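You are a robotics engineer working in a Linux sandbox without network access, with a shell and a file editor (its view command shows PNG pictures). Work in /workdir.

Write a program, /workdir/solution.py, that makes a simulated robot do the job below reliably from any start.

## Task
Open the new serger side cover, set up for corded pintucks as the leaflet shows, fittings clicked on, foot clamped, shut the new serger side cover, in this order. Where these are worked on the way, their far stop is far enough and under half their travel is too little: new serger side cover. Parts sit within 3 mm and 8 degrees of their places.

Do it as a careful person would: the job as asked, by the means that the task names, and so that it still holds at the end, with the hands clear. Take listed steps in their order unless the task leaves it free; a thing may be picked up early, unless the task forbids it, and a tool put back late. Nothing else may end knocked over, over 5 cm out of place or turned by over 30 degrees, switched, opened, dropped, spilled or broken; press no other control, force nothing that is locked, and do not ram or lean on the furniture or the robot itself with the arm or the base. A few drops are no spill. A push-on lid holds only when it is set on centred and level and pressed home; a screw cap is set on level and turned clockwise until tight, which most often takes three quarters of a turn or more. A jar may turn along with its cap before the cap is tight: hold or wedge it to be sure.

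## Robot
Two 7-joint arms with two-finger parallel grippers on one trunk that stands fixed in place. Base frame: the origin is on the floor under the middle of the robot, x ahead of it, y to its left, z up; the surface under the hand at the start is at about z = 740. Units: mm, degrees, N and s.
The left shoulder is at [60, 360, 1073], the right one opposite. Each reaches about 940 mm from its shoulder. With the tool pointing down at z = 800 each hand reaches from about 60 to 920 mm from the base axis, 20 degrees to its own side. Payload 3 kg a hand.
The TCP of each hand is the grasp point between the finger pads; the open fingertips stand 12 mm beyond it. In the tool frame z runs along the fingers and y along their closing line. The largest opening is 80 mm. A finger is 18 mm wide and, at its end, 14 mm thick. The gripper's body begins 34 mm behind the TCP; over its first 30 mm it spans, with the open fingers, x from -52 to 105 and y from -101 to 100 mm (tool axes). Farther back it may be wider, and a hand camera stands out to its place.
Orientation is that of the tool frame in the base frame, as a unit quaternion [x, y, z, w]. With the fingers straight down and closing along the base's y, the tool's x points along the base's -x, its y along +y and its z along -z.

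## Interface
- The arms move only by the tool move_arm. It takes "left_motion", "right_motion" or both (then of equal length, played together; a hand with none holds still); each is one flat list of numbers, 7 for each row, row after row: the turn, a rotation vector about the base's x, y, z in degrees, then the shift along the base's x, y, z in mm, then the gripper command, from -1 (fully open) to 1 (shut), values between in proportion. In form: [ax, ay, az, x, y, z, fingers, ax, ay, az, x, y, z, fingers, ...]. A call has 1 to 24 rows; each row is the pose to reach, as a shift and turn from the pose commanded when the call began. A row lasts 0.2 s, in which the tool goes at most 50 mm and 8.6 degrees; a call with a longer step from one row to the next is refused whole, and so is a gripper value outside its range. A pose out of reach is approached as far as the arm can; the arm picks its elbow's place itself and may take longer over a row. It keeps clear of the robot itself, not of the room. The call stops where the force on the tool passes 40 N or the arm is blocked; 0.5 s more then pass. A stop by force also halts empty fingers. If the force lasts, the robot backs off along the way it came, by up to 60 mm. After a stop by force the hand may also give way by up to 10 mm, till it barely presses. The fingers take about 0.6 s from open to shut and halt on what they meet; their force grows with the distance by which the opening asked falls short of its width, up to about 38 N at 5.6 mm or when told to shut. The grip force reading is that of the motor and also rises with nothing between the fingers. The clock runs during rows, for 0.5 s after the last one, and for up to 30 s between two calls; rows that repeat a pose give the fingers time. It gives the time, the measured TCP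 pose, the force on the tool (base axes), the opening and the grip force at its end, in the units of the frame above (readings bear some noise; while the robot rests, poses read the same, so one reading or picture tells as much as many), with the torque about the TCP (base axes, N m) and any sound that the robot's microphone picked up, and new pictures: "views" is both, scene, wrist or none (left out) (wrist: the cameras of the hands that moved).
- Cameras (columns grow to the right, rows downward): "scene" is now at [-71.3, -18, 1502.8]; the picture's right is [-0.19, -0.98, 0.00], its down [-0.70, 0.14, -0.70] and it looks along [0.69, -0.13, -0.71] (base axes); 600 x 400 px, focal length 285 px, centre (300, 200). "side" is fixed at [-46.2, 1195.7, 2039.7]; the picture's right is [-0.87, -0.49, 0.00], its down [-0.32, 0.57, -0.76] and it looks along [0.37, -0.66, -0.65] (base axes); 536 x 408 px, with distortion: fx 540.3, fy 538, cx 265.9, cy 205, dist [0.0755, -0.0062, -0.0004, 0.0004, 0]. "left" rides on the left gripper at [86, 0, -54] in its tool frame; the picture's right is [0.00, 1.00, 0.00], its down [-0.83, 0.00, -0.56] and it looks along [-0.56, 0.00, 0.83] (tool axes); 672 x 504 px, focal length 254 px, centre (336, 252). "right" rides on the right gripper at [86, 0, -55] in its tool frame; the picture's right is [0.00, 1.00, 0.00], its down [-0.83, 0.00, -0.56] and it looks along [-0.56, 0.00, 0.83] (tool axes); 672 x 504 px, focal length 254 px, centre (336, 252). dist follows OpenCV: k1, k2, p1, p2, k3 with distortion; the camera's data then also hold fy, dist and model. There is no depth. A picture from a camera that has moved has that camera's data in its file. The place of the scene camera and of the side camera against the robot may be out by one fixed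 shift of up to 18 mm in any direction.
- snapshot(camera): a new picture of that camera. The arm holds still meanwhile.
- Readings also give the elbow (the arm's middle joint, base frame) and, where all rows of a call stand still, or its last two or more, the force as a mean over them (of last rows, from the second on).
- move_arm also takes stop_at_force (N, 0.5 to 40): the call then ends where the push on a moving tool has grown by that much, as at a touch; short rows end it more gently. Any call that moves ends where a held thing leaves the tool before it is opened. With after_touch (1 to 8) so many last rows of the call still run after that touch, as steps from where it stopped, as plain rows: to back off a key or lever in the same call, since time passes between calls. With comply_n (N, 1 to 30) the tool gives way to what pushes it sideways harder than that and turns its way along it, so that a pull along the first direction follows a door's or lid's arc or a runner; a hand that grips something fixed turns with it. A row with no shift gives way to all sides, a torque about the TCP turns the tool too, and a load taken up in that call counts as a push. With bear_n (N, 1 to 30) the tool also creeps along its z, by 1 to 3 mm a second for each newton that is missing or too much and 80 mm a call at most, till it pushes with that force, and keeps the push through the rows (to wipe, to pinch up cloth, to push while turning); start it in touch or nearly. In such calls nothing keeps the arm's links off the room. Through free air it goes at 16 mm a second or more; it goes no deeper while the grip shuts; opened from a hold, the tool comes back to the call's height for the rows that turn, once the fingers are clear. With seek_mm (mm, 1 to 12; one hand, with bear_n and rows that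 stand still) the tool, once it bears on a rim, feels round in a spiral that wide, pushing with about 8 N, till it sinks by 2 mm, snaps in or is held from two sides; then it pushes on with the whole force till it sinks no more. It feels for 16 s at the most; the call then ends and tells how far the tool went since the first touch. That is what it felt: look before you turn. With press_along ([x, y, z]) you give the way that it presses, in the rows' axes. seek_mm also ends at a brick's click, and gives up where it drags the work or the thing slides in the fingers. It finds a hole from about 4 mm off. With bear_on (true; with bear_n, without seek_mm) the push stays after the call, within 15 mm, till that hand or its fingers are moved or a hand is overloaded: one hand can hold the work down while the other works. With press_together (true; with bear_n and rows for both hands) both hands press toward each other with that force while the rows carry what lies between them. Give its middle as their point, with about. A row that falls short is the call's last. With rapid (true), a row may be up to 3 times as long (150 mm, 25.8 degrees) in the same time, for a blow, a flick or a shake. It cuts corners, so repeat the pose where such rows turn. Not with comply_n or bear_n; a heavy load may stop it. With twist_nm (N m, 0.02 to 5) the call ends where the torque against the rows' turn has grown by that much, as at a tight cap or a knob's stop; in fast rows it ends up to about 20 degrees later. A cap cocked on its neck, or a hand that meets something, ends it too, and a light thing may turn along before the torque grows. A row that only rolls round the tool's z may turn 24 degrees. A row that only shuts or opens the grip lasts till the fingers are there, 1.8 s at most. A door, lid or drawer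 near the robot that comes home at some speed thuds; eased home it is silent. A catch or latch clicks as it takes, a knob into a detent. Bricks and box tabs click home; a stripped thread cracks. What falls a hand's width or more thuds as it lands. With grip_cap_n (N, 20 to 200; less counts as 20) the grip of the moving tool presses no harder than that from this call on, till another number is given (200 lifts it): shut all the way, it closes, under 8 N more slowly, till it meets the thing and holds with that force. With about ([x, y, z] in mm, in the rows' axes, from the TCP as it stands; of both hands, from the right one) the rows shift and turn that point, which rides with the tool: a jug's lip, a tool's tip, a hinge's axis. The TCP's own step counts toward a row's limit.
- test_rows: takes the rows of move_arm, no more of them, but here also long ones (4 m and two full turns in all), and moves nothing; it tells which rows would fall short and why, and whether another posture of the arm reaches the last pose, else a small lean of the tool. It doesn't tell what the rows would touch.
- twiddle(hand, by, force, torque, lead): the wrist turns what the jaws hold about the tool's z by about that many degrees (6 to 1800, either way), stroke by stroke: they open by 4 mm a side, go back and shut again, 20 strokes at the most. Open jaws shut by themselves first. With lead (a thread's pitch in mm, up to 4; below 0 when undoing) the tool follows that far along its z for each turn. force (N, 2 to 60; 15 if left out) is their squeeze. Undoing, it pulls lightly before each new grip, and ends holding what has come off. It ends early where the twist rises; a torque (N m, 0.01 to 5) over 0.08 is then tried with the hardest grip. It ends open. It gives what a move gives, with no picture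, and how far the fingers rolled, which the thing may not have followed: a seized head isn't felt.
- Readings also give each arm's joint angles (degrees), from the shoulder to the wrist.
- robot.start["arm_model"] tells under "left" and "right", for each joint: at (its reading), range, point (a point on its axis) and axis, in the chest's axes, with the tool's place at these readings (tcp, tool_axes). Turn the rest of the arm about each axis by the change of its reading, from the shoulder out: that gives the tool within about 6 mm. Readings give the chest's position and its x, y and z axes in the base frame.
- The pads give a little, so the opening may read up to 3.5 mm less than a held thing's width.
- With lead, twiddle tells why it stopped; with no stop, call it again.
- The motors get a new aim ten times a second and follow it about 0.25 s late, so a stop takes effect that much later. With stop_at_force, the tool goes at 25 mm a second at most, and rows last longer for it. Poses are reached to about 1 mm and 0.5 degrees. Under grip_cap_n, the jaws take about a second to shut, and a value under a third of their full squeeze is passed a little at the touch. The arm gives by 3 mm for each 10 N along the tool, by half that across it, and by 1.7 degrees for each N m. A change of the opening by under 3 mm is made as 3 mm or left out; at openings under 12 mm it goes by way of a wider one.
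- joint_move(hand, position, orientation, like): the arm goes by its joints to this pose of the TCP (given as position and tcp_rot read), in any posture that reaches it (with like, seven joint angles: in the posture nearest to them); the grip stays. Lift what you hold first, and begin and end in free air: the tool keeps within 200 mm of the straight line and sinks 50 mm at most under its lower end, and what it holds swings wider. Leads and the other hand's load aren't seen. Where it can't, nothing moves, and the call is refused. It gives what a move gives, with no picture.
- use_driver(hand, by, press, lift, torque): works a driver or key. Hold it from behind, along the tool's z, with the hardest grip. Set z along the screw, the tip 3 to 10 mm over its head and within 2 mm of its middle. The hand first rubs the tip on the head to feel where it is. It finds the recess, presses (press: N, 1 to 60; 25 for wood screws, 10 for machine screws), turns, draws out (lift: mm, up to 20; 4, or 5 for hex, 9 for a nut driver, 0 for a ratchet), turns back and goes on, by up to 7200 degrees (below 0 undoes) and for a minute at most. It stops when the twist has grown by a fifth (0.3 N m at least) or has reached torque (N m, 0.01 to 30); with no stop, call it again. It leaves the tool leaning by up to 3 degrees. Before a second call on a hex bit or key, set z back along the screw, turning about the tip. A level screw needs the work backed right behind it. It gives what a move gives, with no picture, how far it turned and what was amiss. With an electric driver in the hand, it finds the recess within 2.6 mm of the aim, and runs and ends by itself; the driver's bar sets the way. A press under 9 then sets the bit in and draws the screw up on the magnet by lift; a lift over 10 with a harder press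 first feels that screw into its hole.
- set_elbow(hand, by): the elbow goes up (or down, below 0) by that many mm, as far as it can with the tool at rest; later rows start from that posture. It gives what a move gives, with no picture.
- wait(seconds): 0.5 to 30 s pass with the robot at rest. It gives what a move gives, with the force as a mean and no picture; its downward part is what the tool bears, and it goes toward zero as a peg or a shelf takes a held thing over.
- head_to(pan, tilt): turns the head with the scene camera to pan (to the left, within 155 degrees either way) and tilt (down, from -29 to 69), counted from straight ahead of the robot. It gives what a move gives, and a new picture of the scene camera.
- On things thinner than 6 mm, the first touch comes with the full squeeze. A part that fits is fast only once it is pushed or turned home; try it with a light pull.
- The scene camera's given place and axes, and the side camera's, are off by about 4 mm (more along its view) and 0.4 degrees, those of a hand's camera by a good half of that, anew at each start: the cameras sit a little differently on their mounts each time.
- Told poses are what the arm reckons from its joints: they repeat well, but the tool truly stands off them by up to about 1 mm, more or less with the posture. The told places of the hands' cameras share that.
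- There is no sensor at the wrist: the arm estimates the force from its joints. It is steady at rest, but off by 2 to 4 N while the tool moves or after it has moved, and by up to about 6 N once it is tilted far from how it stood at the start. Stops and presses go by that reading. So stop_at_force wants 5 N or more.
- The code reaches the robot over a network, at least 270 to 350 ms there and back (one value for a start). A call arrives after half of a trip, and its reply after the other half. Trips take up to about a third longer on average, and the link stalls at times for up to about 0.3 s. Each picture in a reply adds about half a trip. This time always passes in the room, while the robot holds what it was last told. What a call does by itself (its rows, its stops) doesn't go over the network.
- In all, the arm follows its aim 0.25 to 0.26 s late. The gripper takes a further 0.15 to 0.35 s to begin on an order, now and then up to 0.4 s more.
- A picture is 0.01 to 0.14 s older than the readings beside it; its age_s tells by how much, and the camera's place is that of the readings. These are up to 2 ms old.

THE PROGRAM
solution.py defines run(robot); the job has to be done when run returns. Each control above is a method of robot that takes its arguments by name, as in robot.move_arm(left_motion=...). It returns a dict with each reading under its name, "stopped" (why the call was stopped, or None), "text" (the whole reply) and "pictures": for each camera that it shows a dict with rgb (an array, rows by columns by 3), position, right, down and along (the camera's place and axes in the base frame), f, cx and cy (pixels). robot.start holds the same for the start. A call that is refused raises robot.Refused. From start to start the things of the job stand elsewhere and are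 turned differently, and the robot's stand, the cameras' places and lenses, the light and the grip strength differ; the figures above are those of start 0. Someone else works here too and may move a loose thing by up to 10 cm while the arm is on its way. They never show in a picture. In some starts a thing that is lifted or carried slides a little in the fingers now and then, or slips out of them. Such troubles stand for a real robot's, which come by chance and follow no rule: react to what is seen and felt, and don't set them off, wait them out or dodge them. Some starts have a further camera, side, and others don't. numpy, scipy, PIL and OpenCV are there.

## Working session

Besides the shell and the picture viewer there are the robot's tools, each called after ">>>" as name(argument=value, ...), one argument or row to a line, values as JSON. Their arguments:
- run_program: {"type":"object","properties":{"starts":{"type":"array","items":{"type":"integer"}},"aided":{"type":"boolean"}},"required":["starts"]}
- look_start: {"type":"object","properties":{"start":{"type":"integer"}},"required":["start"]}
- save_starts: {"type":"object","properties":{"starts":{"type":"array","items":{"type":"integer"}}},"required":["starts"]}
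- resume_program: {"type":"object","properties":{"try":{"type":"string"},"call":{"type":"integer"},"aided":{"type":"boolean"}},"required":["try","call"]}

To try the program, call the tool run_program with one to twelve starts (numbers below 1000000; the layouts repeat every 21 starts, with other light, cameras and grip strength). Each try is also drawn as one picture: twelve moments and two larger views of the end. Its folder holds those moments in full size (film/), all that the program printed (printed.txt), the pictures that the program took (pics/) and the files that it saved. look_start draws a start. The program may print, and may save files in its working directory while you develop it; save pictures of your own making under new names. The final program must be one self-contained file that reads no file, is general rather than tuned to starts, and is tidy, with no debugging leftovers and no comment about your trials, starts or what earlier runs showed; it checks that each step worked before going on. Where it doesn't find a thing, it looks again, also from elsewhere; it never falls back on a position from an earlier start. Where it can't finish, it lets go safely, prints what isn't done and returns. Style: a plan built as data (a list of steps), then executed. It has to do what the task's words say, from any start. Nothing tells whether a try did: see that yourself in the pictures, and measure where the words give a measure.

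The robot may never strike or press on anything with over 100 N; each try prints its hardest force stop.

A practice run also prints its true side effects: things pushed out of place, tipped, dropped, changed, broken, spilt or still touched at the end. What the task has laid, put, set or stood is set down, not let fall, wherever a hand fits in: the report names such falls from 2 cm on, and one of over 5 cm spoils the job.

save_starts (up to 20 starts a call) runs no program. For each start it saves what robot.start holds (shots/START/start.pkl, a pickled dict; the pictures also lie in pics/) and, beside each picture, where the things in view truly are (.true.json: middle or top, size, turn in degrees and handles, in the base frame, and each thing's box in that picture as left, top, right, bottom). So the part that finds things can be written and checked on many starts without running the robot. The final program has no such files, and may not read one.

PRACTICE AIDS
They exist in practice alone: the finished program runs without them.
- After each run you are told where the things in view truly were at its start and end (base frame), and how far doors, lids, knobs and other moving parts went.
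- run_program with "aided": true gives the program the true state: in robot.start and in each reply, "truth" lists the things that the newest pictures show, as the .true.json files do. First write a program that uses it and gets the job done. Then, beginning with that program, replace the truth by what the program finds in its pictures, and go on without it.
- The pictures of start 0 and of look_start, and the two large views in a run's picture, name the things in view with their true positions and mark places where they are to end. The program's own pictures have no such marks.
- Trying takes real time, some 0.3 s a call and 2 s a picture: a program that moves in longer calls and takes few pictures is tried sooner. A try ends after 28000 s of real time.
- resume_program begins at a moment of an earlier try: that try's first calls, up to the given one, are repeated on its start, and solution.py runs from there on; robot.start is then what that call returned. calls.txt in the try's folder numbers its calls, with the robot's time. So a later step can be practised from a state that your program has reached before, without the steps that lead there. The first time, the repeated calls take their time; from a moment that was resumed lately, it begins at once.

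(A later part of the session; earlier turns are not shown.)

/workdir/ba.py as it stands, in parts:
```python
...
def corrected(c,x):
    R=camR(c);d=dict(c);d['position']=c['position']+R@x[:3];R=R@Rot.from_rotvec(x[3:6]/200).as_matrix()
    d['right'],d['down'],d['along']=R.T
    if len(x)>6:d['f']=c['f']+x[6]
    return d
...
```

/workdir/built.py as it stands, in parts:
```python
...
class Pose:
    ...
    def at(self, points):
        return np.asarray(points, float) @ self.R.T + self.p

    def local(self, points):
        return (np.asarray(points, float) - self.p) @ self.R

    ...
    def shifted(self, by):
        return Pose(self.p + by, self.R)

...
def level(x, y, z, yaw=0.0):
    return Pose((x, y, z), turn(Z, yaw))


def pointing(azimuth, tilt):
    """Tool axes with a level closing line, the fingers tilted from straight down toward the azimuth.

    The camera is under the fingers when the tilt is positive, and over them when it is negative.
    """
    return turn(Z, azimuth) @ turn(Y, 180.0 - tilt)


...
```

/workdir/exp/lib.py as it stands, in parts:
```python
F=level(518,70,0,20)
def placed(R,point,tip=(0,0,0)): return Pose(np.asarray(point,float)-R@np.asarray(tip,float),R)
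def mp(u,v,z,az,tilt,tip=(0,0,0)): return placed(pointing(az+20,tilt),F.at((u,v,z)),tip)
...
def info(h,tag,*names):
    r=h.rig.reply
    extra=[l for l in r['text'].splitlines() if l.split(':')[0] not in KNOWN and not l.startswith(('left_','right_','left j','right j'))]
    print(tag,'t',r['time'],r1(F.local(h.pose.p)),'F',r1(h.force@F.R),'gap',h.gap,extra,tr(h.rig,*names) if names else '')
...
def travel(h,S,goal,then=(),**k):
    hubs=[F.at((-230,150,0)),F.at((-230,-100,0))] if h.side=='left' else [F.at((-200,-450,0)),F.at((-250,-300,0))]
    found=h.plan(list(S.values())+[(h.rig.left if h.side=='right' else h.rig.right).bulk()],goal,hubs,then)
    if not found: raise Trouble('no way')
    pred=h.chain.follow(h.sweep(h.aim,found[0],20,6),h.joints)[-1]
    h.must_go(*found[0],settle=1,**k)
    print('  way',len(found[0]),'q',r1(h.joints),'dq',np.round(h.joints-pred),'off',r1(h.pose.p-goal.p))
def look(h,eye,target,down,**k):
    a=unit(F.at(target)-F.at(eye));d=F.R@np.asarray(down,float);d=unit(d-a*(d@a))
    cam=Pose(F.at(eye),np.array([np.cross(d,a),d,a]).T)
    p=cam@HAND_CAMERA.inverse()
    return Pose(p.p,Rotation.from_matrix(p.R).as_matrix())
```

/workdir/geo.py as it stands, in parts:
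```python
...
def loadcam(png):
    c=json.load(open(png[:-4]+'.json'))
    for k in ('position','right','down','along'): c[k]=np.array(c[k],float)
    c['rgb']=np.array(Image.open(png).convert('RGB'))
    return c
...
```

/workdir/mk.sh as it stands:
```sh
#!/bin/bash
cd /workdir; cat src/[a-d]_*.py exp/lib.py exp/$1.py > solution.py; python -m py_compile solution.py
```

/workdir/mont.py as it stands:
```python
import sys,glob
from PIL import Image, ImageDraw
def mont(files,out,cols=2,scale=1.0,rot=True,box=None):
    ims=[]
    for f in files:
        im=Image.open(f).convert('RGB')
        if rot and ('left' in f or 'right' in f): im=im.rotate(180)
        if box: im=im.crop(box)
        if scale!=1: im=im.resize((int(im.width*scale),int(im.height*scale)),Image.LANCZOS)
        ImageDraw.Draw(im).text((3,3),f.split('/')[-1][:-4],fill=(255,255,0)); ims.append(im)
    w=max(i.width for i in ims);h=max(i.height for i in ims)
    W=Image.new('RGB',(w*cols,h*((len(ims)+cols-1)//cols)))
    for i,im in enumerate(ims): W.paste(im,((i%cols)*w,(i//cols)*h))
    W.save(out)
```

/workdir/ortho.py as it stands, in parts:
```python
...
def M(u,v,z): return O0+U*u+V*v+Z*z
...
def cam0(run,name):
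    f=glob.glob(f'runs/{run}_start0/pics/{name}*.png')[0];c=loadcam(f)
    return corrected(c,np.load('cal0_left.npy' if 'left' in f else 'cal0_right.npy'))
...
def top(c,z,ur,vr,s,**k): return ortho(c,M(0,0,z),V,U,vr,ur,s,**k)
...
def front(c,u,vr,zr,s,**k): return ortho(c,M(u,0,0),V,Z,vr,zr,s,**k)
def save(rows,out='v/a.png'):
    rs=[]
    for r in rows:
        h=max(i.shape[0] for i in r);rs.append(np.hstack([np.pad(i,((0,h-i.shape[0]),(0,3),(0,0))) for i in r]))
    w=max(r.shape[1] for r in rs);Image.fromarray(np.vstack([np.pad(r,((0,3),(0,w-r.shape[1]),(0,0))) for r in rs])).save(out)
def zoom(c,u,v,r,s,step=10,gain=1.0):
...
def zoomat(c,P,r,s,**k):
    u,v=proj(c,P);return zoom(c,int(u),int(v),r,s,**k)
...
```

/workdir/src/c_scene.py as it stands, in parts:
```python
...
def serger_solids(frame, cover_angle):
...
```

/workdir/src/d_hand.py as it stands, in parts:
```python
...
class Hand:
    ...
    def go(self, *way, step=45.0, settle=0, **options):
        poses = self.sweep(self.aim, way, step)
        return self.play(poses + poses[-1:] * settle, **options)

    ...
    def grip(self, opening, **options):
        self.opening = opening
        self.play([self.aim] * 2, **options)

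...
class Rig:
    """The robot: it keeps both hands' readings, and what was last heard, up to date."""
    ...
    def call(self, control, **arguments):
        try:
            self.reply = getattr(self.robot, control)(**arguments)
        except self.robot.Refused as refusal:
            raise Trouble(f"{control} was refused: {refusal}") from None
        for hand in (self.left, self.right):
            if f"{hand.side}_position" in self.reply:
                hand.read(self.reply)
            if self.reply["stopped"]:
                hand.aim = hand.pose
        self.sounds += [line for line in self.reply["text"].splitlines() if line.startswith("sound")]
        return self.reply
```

>>> resume_program(
  try="008_start0",
  call=55,
  aided=true,
)

```text
start 0: the program ran to its end; ended at 177 s after 25 calls; force stops 0; side effects: none; picture: runs/011_start0/film.png
truly, at the start (base frame, mm): new serger side cover middle [479.0, 31.0, 809.0], turned to -0.0 degrees (shut 0.0, open 55.0); corded tuck foot middle [593.0, 250.0, 764.0], turned -81.0 degrees; cone holder middle [605.0, -250.0, 762.0], turned -110.0 degrees; serger cone middle [760.0, -444.0, 796.0], turned -95.0 degrees; cone holder middle [587.0, -406.0, 762.0], turned -95.0 degrees; serger cone middle [675.0, -543.0, 796.0], turned -88.0 degrees; cone holder middle [547.0, -521.0, 762.0], turned -95.0 degrees; serger cone middle [663.0, -399.0, 796.0], turned -106.0 degrees; cord reel middle [394.0, -301.0, 758.0], turned -106.0 degrees; pintuck guide middle [605.0, 200.0, 763.0], turned -81.0 degrees; reel cap middle [512.0, -310.0, 746.0], turned -103.0 degrees; thread bar middle [830.0, -279.0, 840.0], turned -177.0 degrees; new serger stitch length dial middle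 [622.0, -233.0, 962.0], turned to 90.0 degrees (shut 0.0, open 180.0); new serger hem selector middle [571.0, -182.0, 964.0], slid to -0.0 (shut 0.0, open 14.0); new serger presser foot lever middle [491.0, 98.0, 912.0], turned to 0.0 degrees (shut 0.0, open 50.0); new serger speed slider middle [526.0, -50.0, 959.0], slid to 0.0 (shut 0.0, open 20.0)
truly, at the end (base frame, mm): new serger side cover middle [461.0, 79.0, 806.0], turned to 55.0 degrees (shut 0.0, open 55.0); corded tuck foot middle [515.0, -6.0, 859.0], turned -71.0 degrees; cone holder middle [605.0, -250.0, 762.0], turned -110.0 degrees; serger cone middle [760.0, -444.0, 796.0], turned -95.0 degrees; cone holder middle [587.0, -406.0, 762.0], turned -95.0 degrees; serger cone middle [675.0, -543.0, 796.0], turned -88.0 degrees; cone holder middle [547.0, -521.0, 762.0], turned -95.0 degrees; serger cone middle [663.0, -399.0, 796.0], turned -106.0 degrees; cord reel middle [394.0, -301.0, 758.0], turned -106.0 degrees; pintuck guide middle [420.0, 315.0, 747.0], turned -90.0 degrees; reel cap middle [512.0, -310.0, 746.0], turned -103.0 degrees; thread bar middle [830.0, -279.0, 840.0], turned -177.0 degrees; new serger presser foot lever middle [496.0, 100.0, 900.0], turned to 50.0 degrees (shut 0.0, open 50.0); new serger speed slider middle [526.0, -50.0, 959.0], slid to 0.0 (shut 0.0, open 20.0); new serger needle bar middle [515.0, -6.0, 891.0], slid to -0.0 (shut 0.0, open 14.0); new serger feed dog middle [514.0, -6.0, 850.0], slid to 0.0 (shut 0.0, open 5.0)
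truly, parts that move: new serger side cover turns from 0 (shut) to 55 (open) degrees: -0 at the start, -0 to 55 on the way, 55 at the end; new serger stitch length dial turns from 0 (shut) to 180 (open) degrees: 90 at the start, 90 to 90 on the way, 90 at the end; new serger hem selector slides from 0 (shut) to 14 (open) mm: -0 at the start, -0 to -0 on the way, -0 at the end; new serger presser foot lever turns from 0 (shut) to 50 (open) degrees: 0 at the start, 0 to 50 on the way, 50 at the end; new serger speed slider slides from 0 (shut) to 20 (open) mm: 0 at the start, 0 to 0 on the way, 0 at the end; new serger needle bar slides from 0 (shut) to 14 (open) mm: -0 at the start, -0 to -0 on the way, -0 at the end; new serger presser bar slides from 0 (shut) to 7 (open) mm: 0 at the start, 0 to 0 on the way, 0 at the end; new serger foot release button slides from 0 (shut) to 3 (open) mm: -0 at the start, -0 to -0 on the way, -0 at the end
off t 138.4 [-73.1, -70.4, 885.7] F [2.0, -1.0, -1.1] gap 28.1 [] [(' tuck foot', [-28.8, -70.4, 859.0], -71.0, 0)]
[(' tuck foot', [-28.8, -70.4, 859.0], -71.0, 0)]
  way 3 q [-30.5, 1.1, 42.6, 155.9, 115.2, 65.6, 20.9] dq [ 2. -0. -2.  0.  0. -0.  0.] off [0.1, 0.6, -0.1]
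before t 150.2 [-32.4, 77.6, 943.2] F [1.0, -0.5, 2.4] gap 0.0 [] [(' tuck foot', [-28.8, -70.4, 859.0], -71.0, 0), ('foot lever', [-15.8, 35.5, 912.0], 0.0, None)]
over t 152.4 [-31.9, 46.6, 936.9] F [0.6, -0.4, 1.2] gap 0.0 [] [(' tuck foot', [-28.8, -70.4, 859.0], -71.0, 0), ('foot lever', [-15.8, 35.5, 912.0], 0.0, None)]
  way 3 q [54.3, 5.6, -5.3, 137.6, 117.7, -5.7, -109.7] dq [ 3.  0. -3.  0.  0.  0. -0.] off [0.0, 0.0, -0.0]
lever 0 t 158.8 [-32.1, 46.8, 931.0] F [-0.0, -0.6, 2.4] gap 0.0 [] [('foot lever', [-15.8, 35.5, 912.0], 0.0, None)]
[(' tuck foot', [-28.8, -70.4, 859.0], -71.0, 0)]
lever 10 t 161.2 [-32.5, 46.7, 928.0] F [-1.4, -0.0, 5.4] gap 0.0 [] [('foot lever', [-15.8, 35.5, 910.0], 5.0, None)]
[(' tuck foot', [-28.8, -70.4, 859.0], -71.0, 0)]
lever 20 t 163.5 [-31.0, 46.4, 923.5] F [-0.4, -1.0, 1.4] gap 0.0 [] [('foot lever', [-13.6, 35.8, 904.0], 32.2, None)]
[(' tuck foot', [-28.8, -70.4, 859.0], -71.0, 0)]
lever 30 t 166.0 [-29.5, 46.8, 920.1] F [0.5, -0.9, 1.5] gap 0.0 [] [('foot lever', [-12.6, 35.5, 903.0], 33.7, None)]
[(' tuck foot', [-28.8, -70.4, 859.0], -71.0, 0)]
lever 40 t 168.4 [-26.9, 47.0, 916.4] F [0.2, 0.3, 2.0] gap 0.0 ['heard: click'] [('foot lever', [-10.4, 35.7, 900.0], 49.4, None)]
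[(' tuck foot', [-28.8, -70.4, 859.0], -71.0, 0)]
lever 50 t 170.8 [-25.7, 47.5, 914.8] F [-4.1, 1.0, 5.7] gap 0.0 [] [('foot lever', [-10.4, 35.7, 900.0], 50.0, None)]
[(' tuck foot', [-28.8, -70.4, 859.0], -71.0, 0)]
lever 60 t 173.2 [-24.7, 47.6, 913.7] F [-10.1, 3.2, 11.8] gap 0.0 [] [('foot lever', [-10.4, 35.7, 900.0], 50.0, None)]
[(' tuck foot', [-28.8, -70.4, 859.0], -71.0, 0)]
off t 176.2 [-20.5, 87.2, 919.6] F [0.7, -0.9, 1.8] gap 0.0 [] [('foot lever', [-10.4, 35.7, 900.0], 50.0, None)]
[(' tuck foot', [-28.8, -70.4, 859.0], -71.0, 0)]
```

```bash
cd /workdir && python -c "
from ortho import *
fs=sorted(glob.glob('runs/011_start0/pics/*_right.png'))
cs=[corrected(loadcam(f),np.load('cal0_right.npy')) for f in (fs[2],fs[-1])]
fs=sorted(glob.glob('runs/011_start0/pics/*_left.png'));print(fs)
ls=[corrected(loadcam(f),np.load('cal0_left.npy')) for f in (fs[-1],)]
save([[zoomat(c,M(-25,-70,868),36,8,step=1000,gain=1.6) for c in cs]+[ls[0]['rgb']]])
from mont import *
mont(['runs/003_start0/pics/%s_left.png'%n for n in ('002','003','005','006')],'v/b.png',cols=2)
"
```

```text
['runs/011_start0/pics/081_left.png', 'runs/011_start0/pics/087_left.png', 'runs/011_start0/pics/088_left.png', 'runs/011_start0/pics/091_left.png', 'runs/011_start0/pics/093_left.png', 'runs/011_start0/pics/095_left.png', 'runs/011_start0/pics/097_left.png', 'runs/011_start0/pics/100_left.png', 'runs/011_start0/pics/102_left.png', 'runs/011_start0/pics/104_left.png', 'runs/011_start0/pics/106_left.png']
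```

View /workdir/v/a.png

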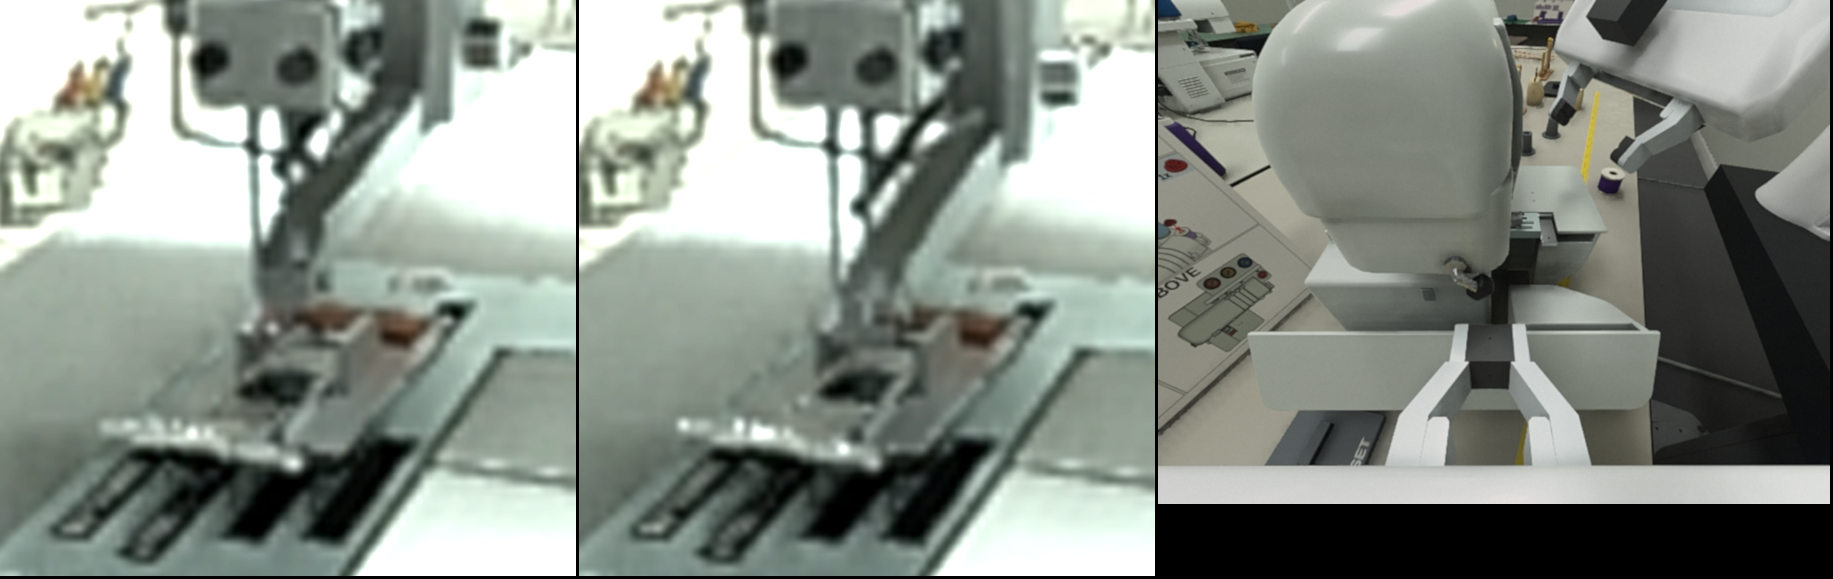

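View /workdir/v/b.png

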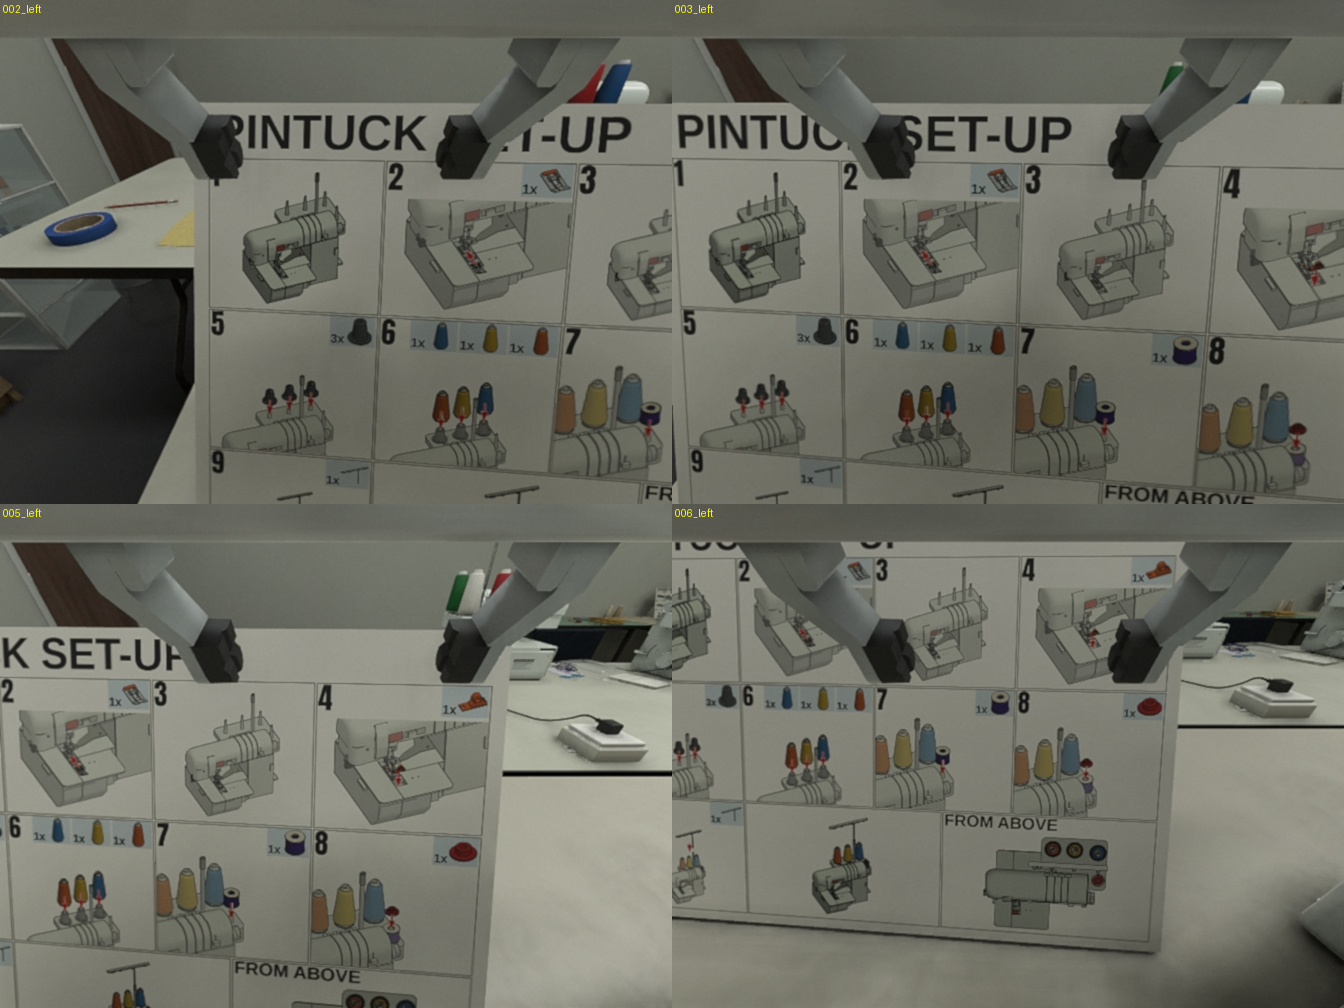

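```bash
cd /workdir && tail -2 runs/011_start0/calls.txt; sed -i 's/line.startswith("sound")/line.startswith("heard")/' src/d_hand.py; cat > exp/e8.py <<'E'


def run(robot):
    rig=Rig(robot);L=rig.left;R=rig.right
    S=serger_solids(F,55)
    LOW=(9,0,12)
    R.go(R.aim.shifted(-250*V+80*Z-50*U))
    def toe(u,z=0): return mp(u-16,-70.3,856.3+z,0,48,LOW)
    L.opening=30
    travel(L,S,toe(-28.8,15).shifted(-25*U))
    L.go(toe(-28.8,3),toe(-28.8),step=5,stop_at_force=6);info(L,'at','tuck foot')
    L.grip(0,views='wrist');info(L,'grip','tuck foot')
    for u in (-30,-31,-32,-33):
        ok=L.go(toe(u),step=1,stop_at_force=9,settle=2,views='wrist');info(L,f'pull {u}','tuck foot')
        if not ok:break
    L.go(toe(-28.8),step=1,settle=2)
    L.grip(28);L.go(L.aim.shifted(-25*U+15*Z),step=8,settle=1,views='wrist');info(L,'off','tuck foot')
    guide=level(420,315,740,-90)
    g=placed(pointing(0,28),guide.at((3.5,0,6)),LOW)
    L.opening=26
    travel(L,S,g.shifted(40*Z),views='wrist');info(L,'over','guide')
    L.go(g,step=6,stop_at_force=8,settle=2,views='wrist');info(L,'at guide','guide')
    L.grip(0,views='wrist');info(L,'grip','guide')
    L.go(g.shifted(40*Z),step=10,settle=2,views='wrist');info(L,'lift','guide')
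    p=mp(-73.5,-72.5-3.5,849+6,0,28,LOW)
    travel(L,S,p.shifted(25*Z),views='wrist');info(L,'over pocket','guide')
    L.go(p.shifted(9*Z),step=5,settle=1,views='wrist');info(L,'near','guide')
    for z in (5,3,1,-1,-3,-5):
        ok=L.go(p.shifted(z*Z),step=1,stop_at_force=25,settle=1,views='wrist');info(L,f'down {z}','guide')
        if not ok:break
E
./mk.sh e8
```

```text
79 176.2 s move_arm
80 176.7 s snapshot
```

>>> resume_program(
  try="011_start0",
  call=79,
  aided=true,
)

```text
start 0: the program ran to its end; ended at 240 s after 24 calls; force stops 0; side effects: tuck guide is still touched; picture: runs/012_start0/film.png
truly, at the start (base frame, mm): new serger side cover middle [479.0, 31.0, 809.0], turned to -0.0 degrees (shut 0.0, open 55.0); corded tuck foot middle [593.0, 250.0, 764.0], turned -81.0 degrees; cone holder middle [605.0, -250.0, 762.0], turned -110.0 degrees; serger cone middle [760.0, -444.0, 796.0], turned -95.0 degrees; cone holder middle [587.0, -406.0, 762.0], turned -95.0 degrees; serger cone middle [675.0, -543.0, 796.0], turned -88.0 degrees; cone holder middle [547.0, -521.0, 762.0], turned -95.0 degrees; serger cone middle [663.0, -399.0, 796.0], turned -106.0 degrees; cord reel middle [394.0, -301.0, 758.0], turned -106.0 degrees; pintuck guide middle [605.0, 200.0, 763.0], turned -81.0 degrees; reel cap middle [512.0, -310.0, 746.0], turned -103.0 degrees; thread bar middle [830.0, -279.0, 840.0], turned -177.0 degrees; new serger stitch length dial middle [622.0, -233.0, 962.0], turned to 90.0 degrees (shut 0.0, open 180.0); new serger hem selector middle [571.0, -182.0, 964.0], slid to -0.0 (shut 0.0, open 14.0); new serger presser foot lever middle [491.0, 98.0, 912.0], turned to 0.0 degrees (shut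 0.0, open 50.0); new serger speed slider middle [526.0, -50.0, 959.0], slid to 0.0 (shut 0.0, open 20.0)
truly, at the end (base frame, mm): new serger side cover middle [461.0, 79.0, 806.0], turned to 55.0 degrees (shut 0.0, open 55.0); corded tuck foot middle [514.0, -7.0, 859.0], turned -71.0 degrees; cone holder middle [605.0, -250.0, 762.0], turned -110.0 degrees; serger cone middle [760.0, -444.0, 796.0], turned -95.0 degrees; cone holder middle [587.0, -406.0, 762.0], turned -95.0 degrees; serger cone middle [675.0, -543.0, 796.0], turned -88.0 degrees; cone holder middle [547.0, -521.0, 762.0], turned -95.0 degrees; serger cone middle [663.0, -399.0, 796.0], turned -106.0 degrees; cord reel middle [394.0, -301.0, 758.0], turned -106.0 degrees; pintuck guide middle [473.0, -24.0, 863.0], turned -71.0 degrees; reel cap middle [512.0, -310.0, 746.0], turned -103.0 degrees; thread bar middle [830.0, -279.0, 840.0], turned -177.0 degrees; new serger needle bar middle [515.0, -6.0, 891.0], slid to -0.0 (shut 0.0, open 14.0); new serger feed dog middle [514.0, -6.0, 850.0], slid to 0.0 (shut 0.0, open 5.0); new serger looper cover middle [482.0, -58.0, 810.0], turned to 0.0 degrees (shut 0.0, open 80.0); new serger presser bar middle [550.0, 7.0, 892.0], slid to 6.5 (shut 0.0, open 7.0)
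truly, parts that move: new serger side cover turns from 0 (shut) to 55 (open) degrees: -0 at the start, -0 to 55 on the way, 55 at the end; new serger stitch length dial turns from 0 (shut) to 180 (open) degrees: 90 at the start, 90 to 90 on the way, 90 at the end; new serger hem selector slides from 0 (shut) to 14 (open) mm: -0 at the start, -0 to -0 on the way, -0 at the end; new serger presser foot lever turns from 0 (shut) to 50 (open) degrees: 0 at the start, 0 to 50 on the way, 50 at the end; new serger speed slider slides from 0 (shut) to 20 (open) mm: 0 at the start, 0 to 0 on the way, 0 at the end; new serger needle bar slides from 0 (shut) to 14 (open) mm: -0 at the start, -0 to -0 on the way, -0 at the end; new serger presser bar slides from 0 (shut) to 7 (open) mm: 0 at the start, 0 to 6.5 on the way, 6.5 at the end; new serger foot release button slides from 0 (shut) to 3 (open) mm: -0 at the start, -0 to -0 on the way, -0 at the end
0.  0.] off [-0.9, -0.5, -0.6]
at t 190.2 [-47.3, -70.4, 870.6] F [1.6, -0.6, 0.1] gap 30.0 [] [(' tuck foot', [-28.8, -70.4, 859.0], -71.0, 0)]
grip t 191.9 [-47.6, -70.5, 870.6] F [1.5, -0.5, -0.1] gap 18.2 [] [(' tuck foot', [-28.8, -70.4, 859.0], -72.0, 0)]
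pull -30 t 193.7 [-47.6, -70.5, 870.6] F [4.9, -0.6, -0.1] gap 18.2 [] [(' tuck foot', [-28.8, -70.4, 859.0], -71.0, 0)]
pull -31 t 195.6 [-49.6, -70.2, 870.5] F [4.1, -1.7, 0.3] gap 18.2 [] [(' tuck foot', [-30.1, -71.0, 859.0], -71.0, 0)]
pull -32 t 197.3 [-49.6, -70.3, 870.5] F [5.9, -1.2, 0.6] gap 18.2 [] [(' tuck foot', [-30.1, -71.0, 859.0], -71.0, 0)]
pull -33 t 199.2 [-49.7, -70.1, 870.5] F [8.6, -3.1, 0.2] gap 18.2 [] [(' tuck foot', [-30.1, -71.0, 859.0], -71.0, 0)]
off t 205.6 [-73.2, -70.1, 885.4] F [1.8, 0.3, -0.4] gap 28.1 [] [(' tuck foot', [-30.1, -71.0, 859.0], -71.0, 0)]
  way 3 q [-79.0, -45.0, 114.2, 157.3, 136.2, 27.8, -85.5] dq [ 8. -9. -3.  2. -5.  7. 13.] off [-0.0, -0.6, -0.6]
over t 213.2 [-7.5, 259.1, 800.2] F [1.8, -0.1, 0.6] gap 25.1 [] [('tuck guide', [-8.3, 263.7, 747.0], -90.0, 0)]
at guide t 216.2 [-7.2, 259.6, 760.5] F [-0.1, -1.7, 1.1] gap 25.1 [] [('tuck guide', [-8.3, 263.7, 747.0], -90.0, 0)]
grip t 218.1 [-7.6, 259.5, 761.6] F [-0.5, -1.2, 4.6] gap 9.5 [] [('tuck guide', [-9.2, 264.1, 748.0], -90.0, 0)]
lift t 220.4 [-8.0, 259.3, 800.2] F [1.3, -1.5, -1.3] gap 9.5 [] [('tuck guide', [-9.2, 264.1, 786.0], -90.0, 0)]
  way 3 q [-53.7, -74.0, 100.2, 125.6, 67.9, 47.6, 30.7] dq [ 0. -2. -1. -0.  2.  2. -1.] off [-0.3, 0.2, -0.2]
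over pocket t 227.3 [-71.4, -75.7, 894.6] F [2.2, -1.0, -0.6] gap 8.7 [] [('tuck guide', [-73.8, -71.1, 879.0], -69.0, 26)]
near t 229.4 [-71.2, -76.8, 882.0] F [0.6, -0.1, 8.0] gap 8.7 [] [('tuck guide', [-74.1, -72.0, 867.0], -70.0, 26)]
down 5 t 231.4 [-70.8, -76.5, 880.8] F [-0.3, 2.3, 15.0] gap 8.7 [] [('tuck guide', [-73.2, -72.3, 866.0], -70.0, 20)]
down 3 t 233.1 [-70.7, -77.0, 879.8] F [1.1, 0.6, 17.5] gap 8.7 [] [('tuck guide', [-73.2, -72.3, 865.0], -70.0, 15)]
down 1 t 234.7 [-72.0, -76.2, 878.7] F [-1.1, 2.9, 18.9] gap 9.1 [] [('tuck guide', [-74.1, -72.0, 864.0], -71.0, 11)]
down -1 t 236.4 [-71.6, -76.6, 878.4] F [-1.4, 1.6, 22.8] gap 9.1 [] [('tuck guide', [-74.4, -72.9, 863.0], -71.0, 10)]
down -3 t 238.0 [-71.3, -76.6, 878.2] F [-1.8, 2.5, 27.4] gap 9.1 [] [('tuck guide', [-74.4, -72.9, 863.0], -71.0, 9)]
down -5 t 239.7 [-71.2, -76.4, 877.8] F [-1.7, 5.7, 32.1] gap 9.1 [] [('tuck guide', [-74.4, -72.9, 863.0], -71.0, 8)]
```

```bash
cd /workdir && ls runs/012_start0/pics/*left.png | xargs -n1 basename | tr '\n' ' '; python -c "
from ortho import *
fs=sorted(glob.glob('runs/012_start0/pics/*_left.png'))[6:]
cs=[loadcam(f) for f in fs]
ims=[zoom(c,334,345,50,5,step=1000,gain=1.6) for c in cs]
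save([ims[1:4],ims[4:7],ims[-3:]])
"
```

```text
107_left.png 114_left.png 115_left.png 116_left.png 117_left.png 119_left.png 122_left.png 123_left.png 125_left.png 126_left.png 127_left.png 128_left.png 130_left.png 131_left.png 132_left.png 133_left.png 134_left.png 135_left.png 136_left.png 
```

View /workdir/v/a.png

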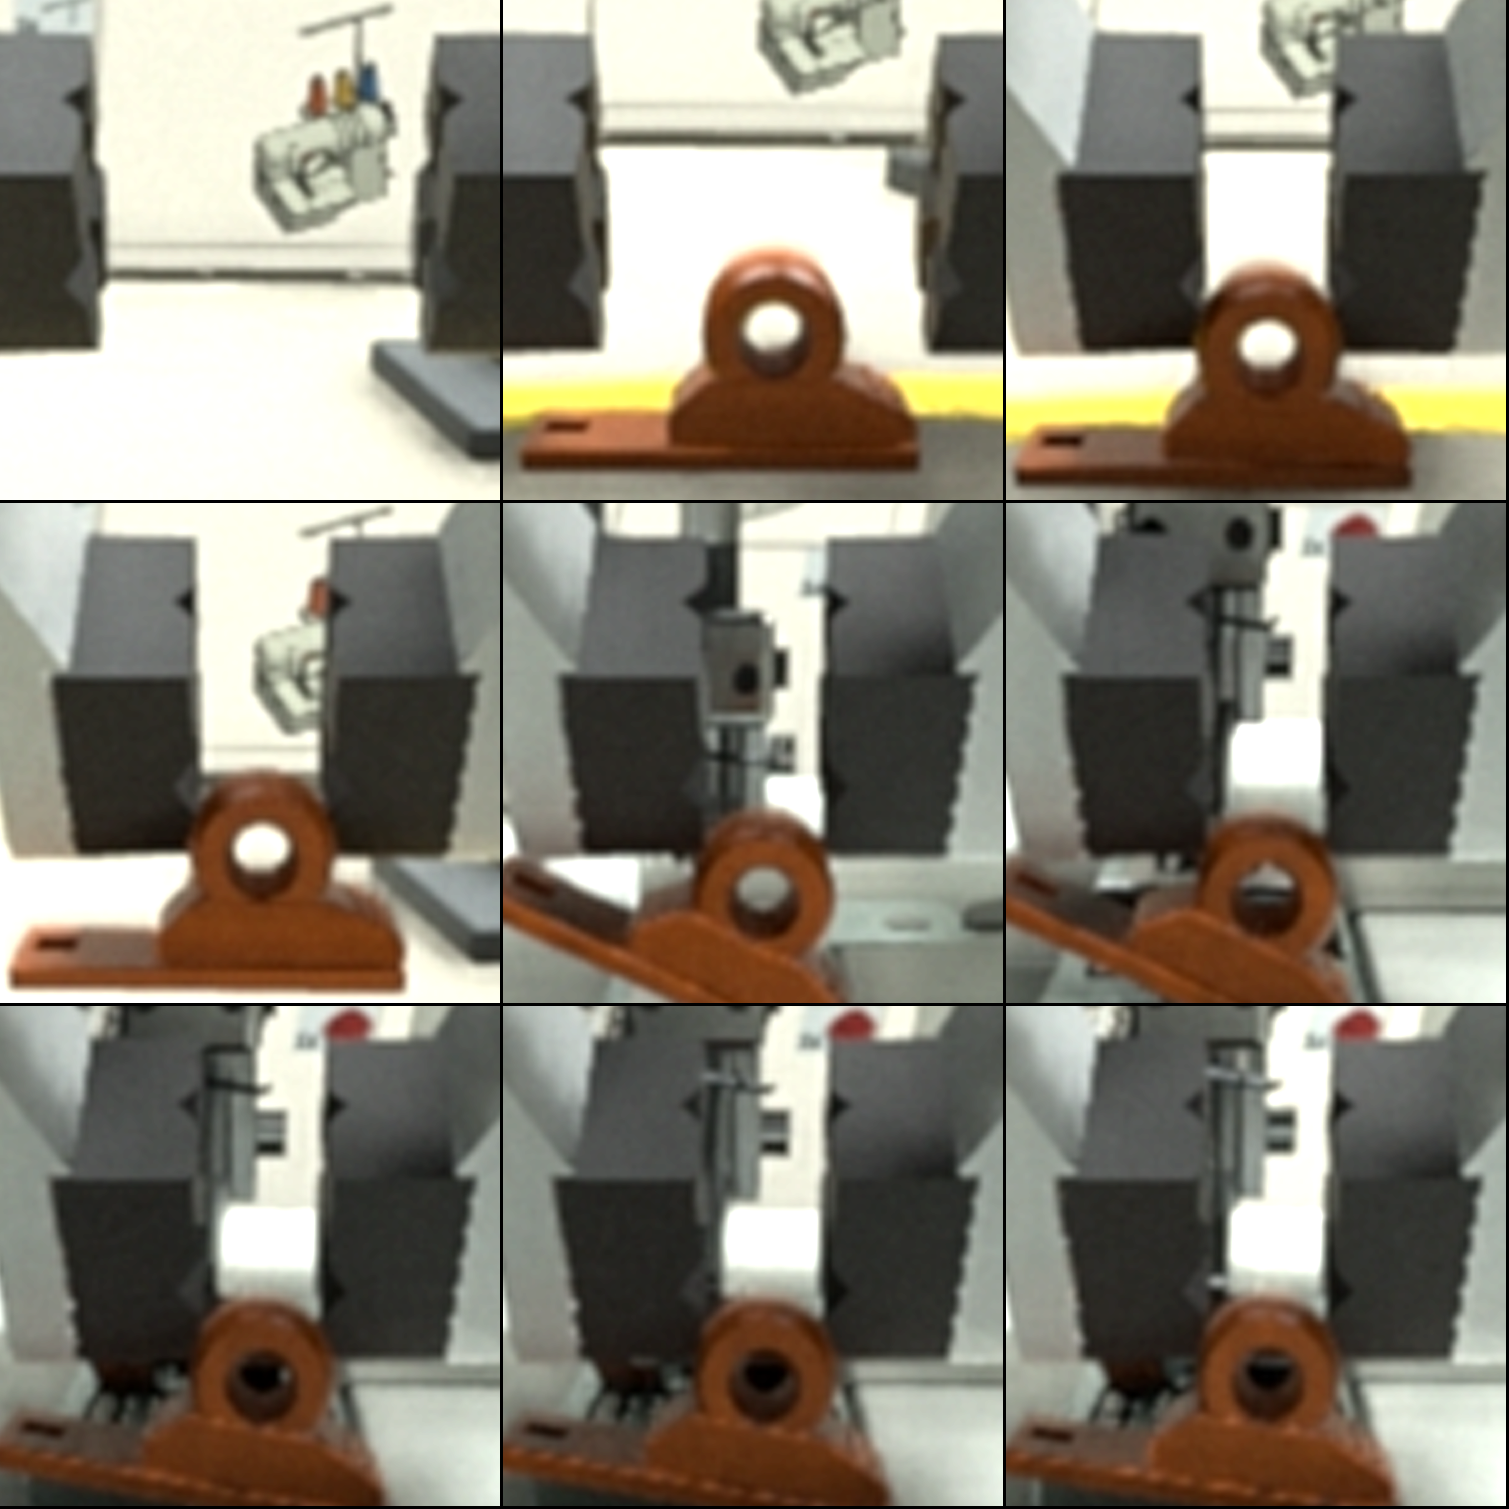

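```bash
cd /workdir && tail -8 runs/012_start0/calls.txt; cat > exp/e9.py <<'E'


def run(robot):
    rig=Rig(robot);L=rig.left;R=rig.right
    S=serger_solids(F,55)
    LOW=(9,0,12)
    L.grip(22,views='wrist');info(L,'open','guide')
    L.go(L.aim.shifted(25*Z),step=8,settle=1,views='wrist');info(L,'up','guide')
    travel(L,S,look(L,(-170,-72,960),(-75,-72,854),(0,0,1)),views='wrist');info(L,'look','guide')
    L.opening=0
    p=mp(-73.5,-76,865,0,30,LOW)
    travel(L,S,p.shifted(20*Z),views='wrist')
    L.go(p.shifted(-8*Z),step=1,stop_at_force=6,views='wrist');info(L,'touch','guide')
    print(F.local(L.pose.at(LOW)))
    for k in range(6):
        ok=L.go(L.aim.shifted(-2*Z),step=1,stop_at_force=30,settle=1,views='wrist');info(L,f'down {k}','guide')
        if not ok or L.force[2]>28:break
    L.go(L.aim.shifted(25*Z),step=8,settle=1,views='wrist');info(L,'up','guide')
    travel(L,S,look(L,(-170,-72,960),(-75,-72,854),(0,0,1)),views='wrist');info(L,'look','guide')
E
./mk.sh e9
```

```text
96 227.3 s move_arm
97 229.4 s move_arm
98 231.4 s move_arm
99 233.1 s move_arm
100 234.7 s move_arm
101 236.4 s move_arm
102 238.0 s move_arm
103 239.7 s move_arm
```

>>> resume_program(
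  try="012_start0",
  call=98,
  aided=true,
)

```text
start 0: the program crashed; ended at 236 s after 2 calls; force stops 0; side effects: none; picture: runs/013_start0/film.png
truly, at the start (base frame, mm): new serger side cover middle [479.0, 31.0, 809.0], turned to -0.0 degrees (shut 0.0, open 55.0); corded tuck foot middle [593.0, 250.0, 764.0], turned -81.0 degrees; cone holder middle [605.0, -250.0, 762.0], turned -110.0 degrees; serger cone middle [760.0, -444.0, 796.0], turned -95.0 degrees; cone holder middle [587.0, -406.0, 762.0], turned -95.0 degrees; serger cone middle [675.0, -543.0, 796.0], turned -88.0 degrees; cone holder middle [547.0, -521.0, 762.0], turned -95.0 degrees; serger cone middle [663.0, -399.0, 796.0], turned -106.0 degrees; cord reel middle [394.0, -301.0, 758.0], turned -106.0 degrees; pintuck guide middle [605.0, 200.0, 763.0], turned -81.0 degrees; reel cap middle [512.0, -310.0, 746.0], turned -103.0 degrees; thread bar middle [830.0, -279.0, 840.0], turned -177.0 degrees; new serger stitch length dial middle [622.0, -233.0, 962.0], turned to 90.0 degrees (shut 0.0, open 180.0); new serger hem selector middle [571.0, -182.0, 964.0], slid to -0.0 (shut 0.0, open 14.0); new serger presser foot lever middle [491.0, 98.0, 912.0], turned to 0.0 degrees (shut 0.0, open 50.0); new serger speed slider middle [526.0, -50.0, 959.0], slid to 0.0 (shut 0.0, open 20.0)
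truly, at the end (base frame, mm): new serger side cover middle [461.0, 79.0, 806.0], turned to 55.0 degrees (shut 0.0, open 55.0); corded tuck foot middle [514.0, -7.0, 859.0], turned -71.0 degrees; cone holder middle [605.0, -250.0, 762.0], turned -110.0 degrees; serger cone middle [760.0, -444.0, 796.0], turned -95.0 degrees; cone holder middle [587.0, -406.0, 762.0], turned -95.0 degrees; serger cone middle [675.0, -543.0, 796.0], turned -88.0 degrees; cone holder middle [547.0, -521.0, 762.0], turned -95.0 degrees; serger cone middle [663.0, -399.0, 796.0], turned -106.0 degrees; cord reel middle [394.0, -301.0, 758.0], turned -106.0 degrees; pintuck guide middle [473.0, -24.0, 859.0], turned -70.0 degrees; reel cap middle [512.0, -310.0, 746.0], turned -103.0 degrees; thread bar middle [830.0, -279.0, 840.0], turned -177.0 degrees; new serger needle bar middle [515.0, -6.0, 891.0], slid to -0.0 (shut 0.0, open 14.0); new serger feed dog middle [514.0, -6.0, 850.0], slid to 0.0 (shut 0.0, open 5.0); new serger speed slider middle [526.0, -50.0, 959.0], slid to 0.0 (shut 0.0, open 20.0); new serger presser bar middle [550.0, 7.0, 892.0], slid to 6.5 (shut 0.0, open 7.0)
truly, parts that move: new serger side cover turns from 0 (shut) to 55 (open) degrees: -0 at the start, -0 to 55 on the way, 55 at the end; new serger stitch length dial turns from 0 (shut) to 180 (open) degrees: 90 at the start, 90 to 90 on the way, 90 at the end; new serger hem selector slides from 0 (shut) to 14 (open) mm: -0 at the start, -0 to -0 on the way, -0 at the end; new serger presser foot lever turns from 0 (shut) to 50 (open) degrees: 0 at the start, 0 to 50 on the way, 50 at the end; new serger speed slider slides from 0 (shut) to 20 (open) mm: 0 at the start, 0 to 0 on the way, 0 at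 the end; new serger needle bar slides from 0 (shut) to 14 (open) mm: -0 at the start, -0 to -0 on the way, -0 at the end; new serger feed dog slides from 0 (shut) to 5 (open) mm: 0 at the start, 0 to 0 on the way, 0 at the end; new serger presser bar slides from 0 (shut) to 7 (open) mm: 4 at the start, 4 to 6.5 on the way, 6.5 at the end
open t 233.5 [-71.8, -76.5, 876.7] F [0.6, -1.5, 0.4] gap 21.7 [] [('tuck guide', [-74.4, -72.9, 859.0], -70.0, 13)]
up t 235.5 [-71.7, -76.4, 899.5] F [0.9, -1.0, -1.6] gap 21.7 [] [('tuck guide', [-74.4, -72.9, 859.0], -70.0, 13)]
Traceback (most recent call last):
  File "solution.py", line 509, in run
    travel(L,S,look(L,(-170,-72,960),(-75,-72,854),(0,0,1)),views='wrist');info(L,'look','guide')
    ~~~~~~^^^^^^^^^^^^^^^^^^^^^^^^^^^^^^^^^^^^^^^^^^^^^^^^^^^^^^^^^^^^^^^^
  File "solution.py", line 492, in travel
    if not found: raise Trouble('no way')
                  ^^^^^^^^^^^^^^^^^^^^^^^
<run_path>.Trouble: no way
```

```bash
cd /workdir && sed -i 's/look(L,(-170,-72,960),(-75,-72,854),(0,0,1))/mp(-95,-72,900,0,12)/' exp/e9.py && ./mk.sh e9
```

```text
(no output)
```

>>> resume_program(
  try="012_start0",
  call=98,
  aided=true,
)

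```text
start 0: the program ran to its end; ended at 258 s after 13 calls; force stops 0; side effects: none; picture: runs/014_start0/film.png
truly, at the start (base frame, mm): new serger side cover middle [479.0, 31.0, 809.0], turned to -0.0 degrees (shut 0.0, open 55.0); corded tuck foot middle [593.0, 250.0, 764.0], turned -81.0 degrees; cone holder middle [605.0, -250.0, 762.0], turned -110.0 degrees; serger cone middle [760.0, -444.0, 796.0], turned -95.0 degrees; cone holder middle [587.0, -406.0, 762.0], turned -95.0 degrees; serger cone middle [675.0, -543.0, 796.0], turned -88.0 degrees; cone holder middle [547.0, -521.0, 762.0], turned -95.0 degrees; serger cone middle [663.0, -399.0, 796.0], turned -106.0 degrees; cord reel middle [394.0, -301.0, 758.0], turned -106.0 degrees; pintuck guide middle [605.0, 200.0, 763.0], turned -81.0 degrees; reel cap middle [512.0, -310.0, 746.0], turned -103.0 degrees; thread bar middle [830.0, -279.0, 840.0], turned -177.0 degrees; new serger stitch length dial middle [622.0, -233.0, 962.0], turned to 90.0 degrees (shut 0.0, open 180.0); new serger hem selector middle [571.0, -182.0, 964.0], slid to -0.0 (shut 0.0, open 14.0); new serger presser foot lever middle [491.0, 98.0, 912.0], turned to 0.0 degrees (shut 0.0, open 50.0); new serger speed slider middle [526.0, -50.0, 959.0], slid to 0.0 (shut 0.0, open 20.0)
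truly, at the end (base frame, mm): new serger side cover middle [461.0, 79.0, 806.0], turned to 55.0 degrees (shut 0.0, open 55.0); corded tuck foot middle [514.0, -7.0, 859.0], turned -71.0 degrees; cone holder middle [605.0, -250.0, 762.0], turned -110.0 degrees; serger cone middle [760.0, -444.0, 796.0], turned -95.0 degrees; cone holder middle [587.0, -406.0, 762.0], turned -95.0 degrees; serger cone middle [675.0, -543.0, 796.0], turned -88.0 degrees; cone holder middle [547.0, -521.0, 762.0], turned -95.0 degrees; serger cone middle [663.0, -399.0, 796.0], turned -106.0 degrees; cord reel middle [394.0, -301.0, 758.0], turned -106.0 degrees; pintuck guide middle [473.0, -24.0, 859.0], turned -70.0 degrees; reel cap middle [512.0, -310.0, 746.0], turned -103.0 degrees; thread bar middle [830.0, -279.0, 840.0], turned -177.0 degrees; new serger needle bar middle [515.0, -6.0, 891.0], slid to -0.0 (shut 0.0, open 14.0); new serger feed dog middle [514.0, -6.0, 850.0], slid to 0.0 (shut 0.0, open 5.0); new serger speed slider middle [526.0, -50.0, 959.0], slid to 0.0 (shut 0.0, open 20.0); new serger looper cover middle [482.0, -58.0, 810.0], turned to 0.0 degrees (shut 0.0, open 80.0)
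truly, parts that move: new serger side cover turns from 0 (shut) to 55 (open) degrees: -0 at the start, -0 to 55 on the way, 55 at the end; new serger stitch length dial turns from 0 (shut) to 180 (open) degrees: 90 at the start, 90 to 90 on the way, 90 at the end; new serger hem selector slides from 0 (shut) to 14 (open) mm: -0 at the start, -0 to -0 on the way, -0 at the end; new serger presser foot lever turns from 0 (shut) to 50 (open) degrees: 0 at the start, 0 to 0 on the way, 0 at the end; new serger speed slider slides from 0 (shut) to 20 (open) mm: 0 at the start, 0 to 0 on the way, 0 at the end; new serger needle bar slides from 0 (shut) to 14 (open) mm: -0 at the start, -0 to -0 on the way, -0 at the end; new serger feed dog slides from 0 (shut) to 5 (open) mm: 0 at the start, 0 to 0 on the way, 0 at the end; new serger looper cover turns from 0 (shut) to 80 (open) degrees: 0 at the start, 0 to 0 on the way, 0 at the end
open t 233.5 [-71.8, -76.5, 876.7] F [0.5, -1.5, 0.4] gap 21.7 [] [('tuck guide', [-74.4, -72.9, 859.0], -70.0, 13)]
up t 235.5 [-71.4, -76.1, 899.5] F [0.9, -1.3, -1.5] gap 21.7 [] [('tuck guide', [-74.4, -72.9, 859.0], -70.0, 13)]
  way 1 q [-56.5, -64.5, 98.7, 124.3, 66.9, 58.5, 26.7] dq [-0.  0.  0. -0. -0. -0. -0.] off [-0.1, -0.1, -2.1]
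look t 237.4 [-95.1, -72.0, 897.9] F [1.0, -0.8, -0.3] gap 21.7 [] [('tuck guide', [-74.4, -72.9, 859.0], -70.0, 13)]
  way 1 q [-52.8, -75.7, 99.6, 125.8, 67.7, 47.2, 31.8] dq [-0. -1. -0. -0.  0.  0.  0.] off [0.5, 0.5, -1.4]
touch t 244.1 [-71.6, -75.6, 882.5] F [1.0, -1.7, 0.4] gap 0.0 ["stopped in row 19 (left hand): the force on the tool changed by as much as was asked; the commanded pose now lies on the row's line, as far along as the tool got"] [('tuck guide', [-74.4, -72.9, 859.0], -70.0, 13)]
[-73.34681599 -75.53959899 867.6061192 ]
down 0 t 245.6 [-71.7, -75.5, 882.4] F [0.9, -1.0, 4.5] gap 0.0 [] [('tuck guide', [-74.4, -72.9, 859.0], -70.0, 13)]
down 1 t 247.3 [-71.7, -75.5, 882.2] F [0.8, -0.3, 9.0] gap 0.0 [] [('tuck guide', [-74.4, -72.9, 859.0], -70.0, 13)]
down 2 t 249.1 [-71.6, -75.7, 882.1] F [0.5, 0.7, 13.9] gap 0.0 [] [('tuck guide', [-74.4, -72.9, 859.0], -70.0, 13)]
down 3 t 250.7 [-71.6, -75.7, 882.0] F [0.2, 1.6, 18.4] gap 0.0 [] [('tuck guide', [-74.4, -72.9, 859.0], -70.0, 13)]
down 4 t 252.4 [-71.6, -75.7, 882.0] F [-0.2, 2.5, 23.1] gap 0.0 [] [('tuck guide', [-74.4, -72.9, 859.0], -70.0, 13)]
down 5 t 254.0 [-71.2, -75.8, 882.2] F [-0.5, 3.5, 27.7] gap 0.0 [] [('tuck guide', [-74.4, -72.9, 859.0], -70.0, 13)]
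up t 256.1 [-71.2, -75.7, 895.3] F [2.4, 0.2, -0.9] gap 0.0 [] [('tuck guide', [-74.4, -72.9, 859.0], -70.0, 14)]
  way 1 q [-56.2, -63.8, 98.7, 124.7, 66.5, 57.7, 27.1] dq [-0.  0.  0.  0. -0. -1.  0.] off [0.2, -0.2, -0.2]
look t 257.9 [-94.8, -72.2, 899.8] F [0.5, -1.6, -0.2] gap 0.0 [] [('tuck guide', [-74.4, -72.9, 859.0], -70.0, 14)]
```

```bash
cd /workdir && python -c "
from ortho import *
fs=sorted(glob.glob('runs/014_start0/pics/*_left.png'))
cs=[corrected(loadcam(f),np.load('cal0_left.npy')) for f in (fs[1],fs[-1])]
a=cam0('004','010_left');b=cam0('004','008_left');c=cam0('004','012_left');d=cam0('004','005_left')
e=corrected(loadcam('runs/011_start0/pics/106_left.png'),np.load('cal0_left.npy'))
save([[front(c,-80,(-45,-100),(875,840),14,grid=5,gain=1.5) for c in cs],[top(x,854.5,(-55,-95),(-50,-95),11,grid=5,gain=1.5) for x in (a,b,c)],[top(x,850,(-55,-95),(-50,-95),11,grid=5,gain=1.5) for x in (a,d,e)]])
"
```

```text
(no output)
```

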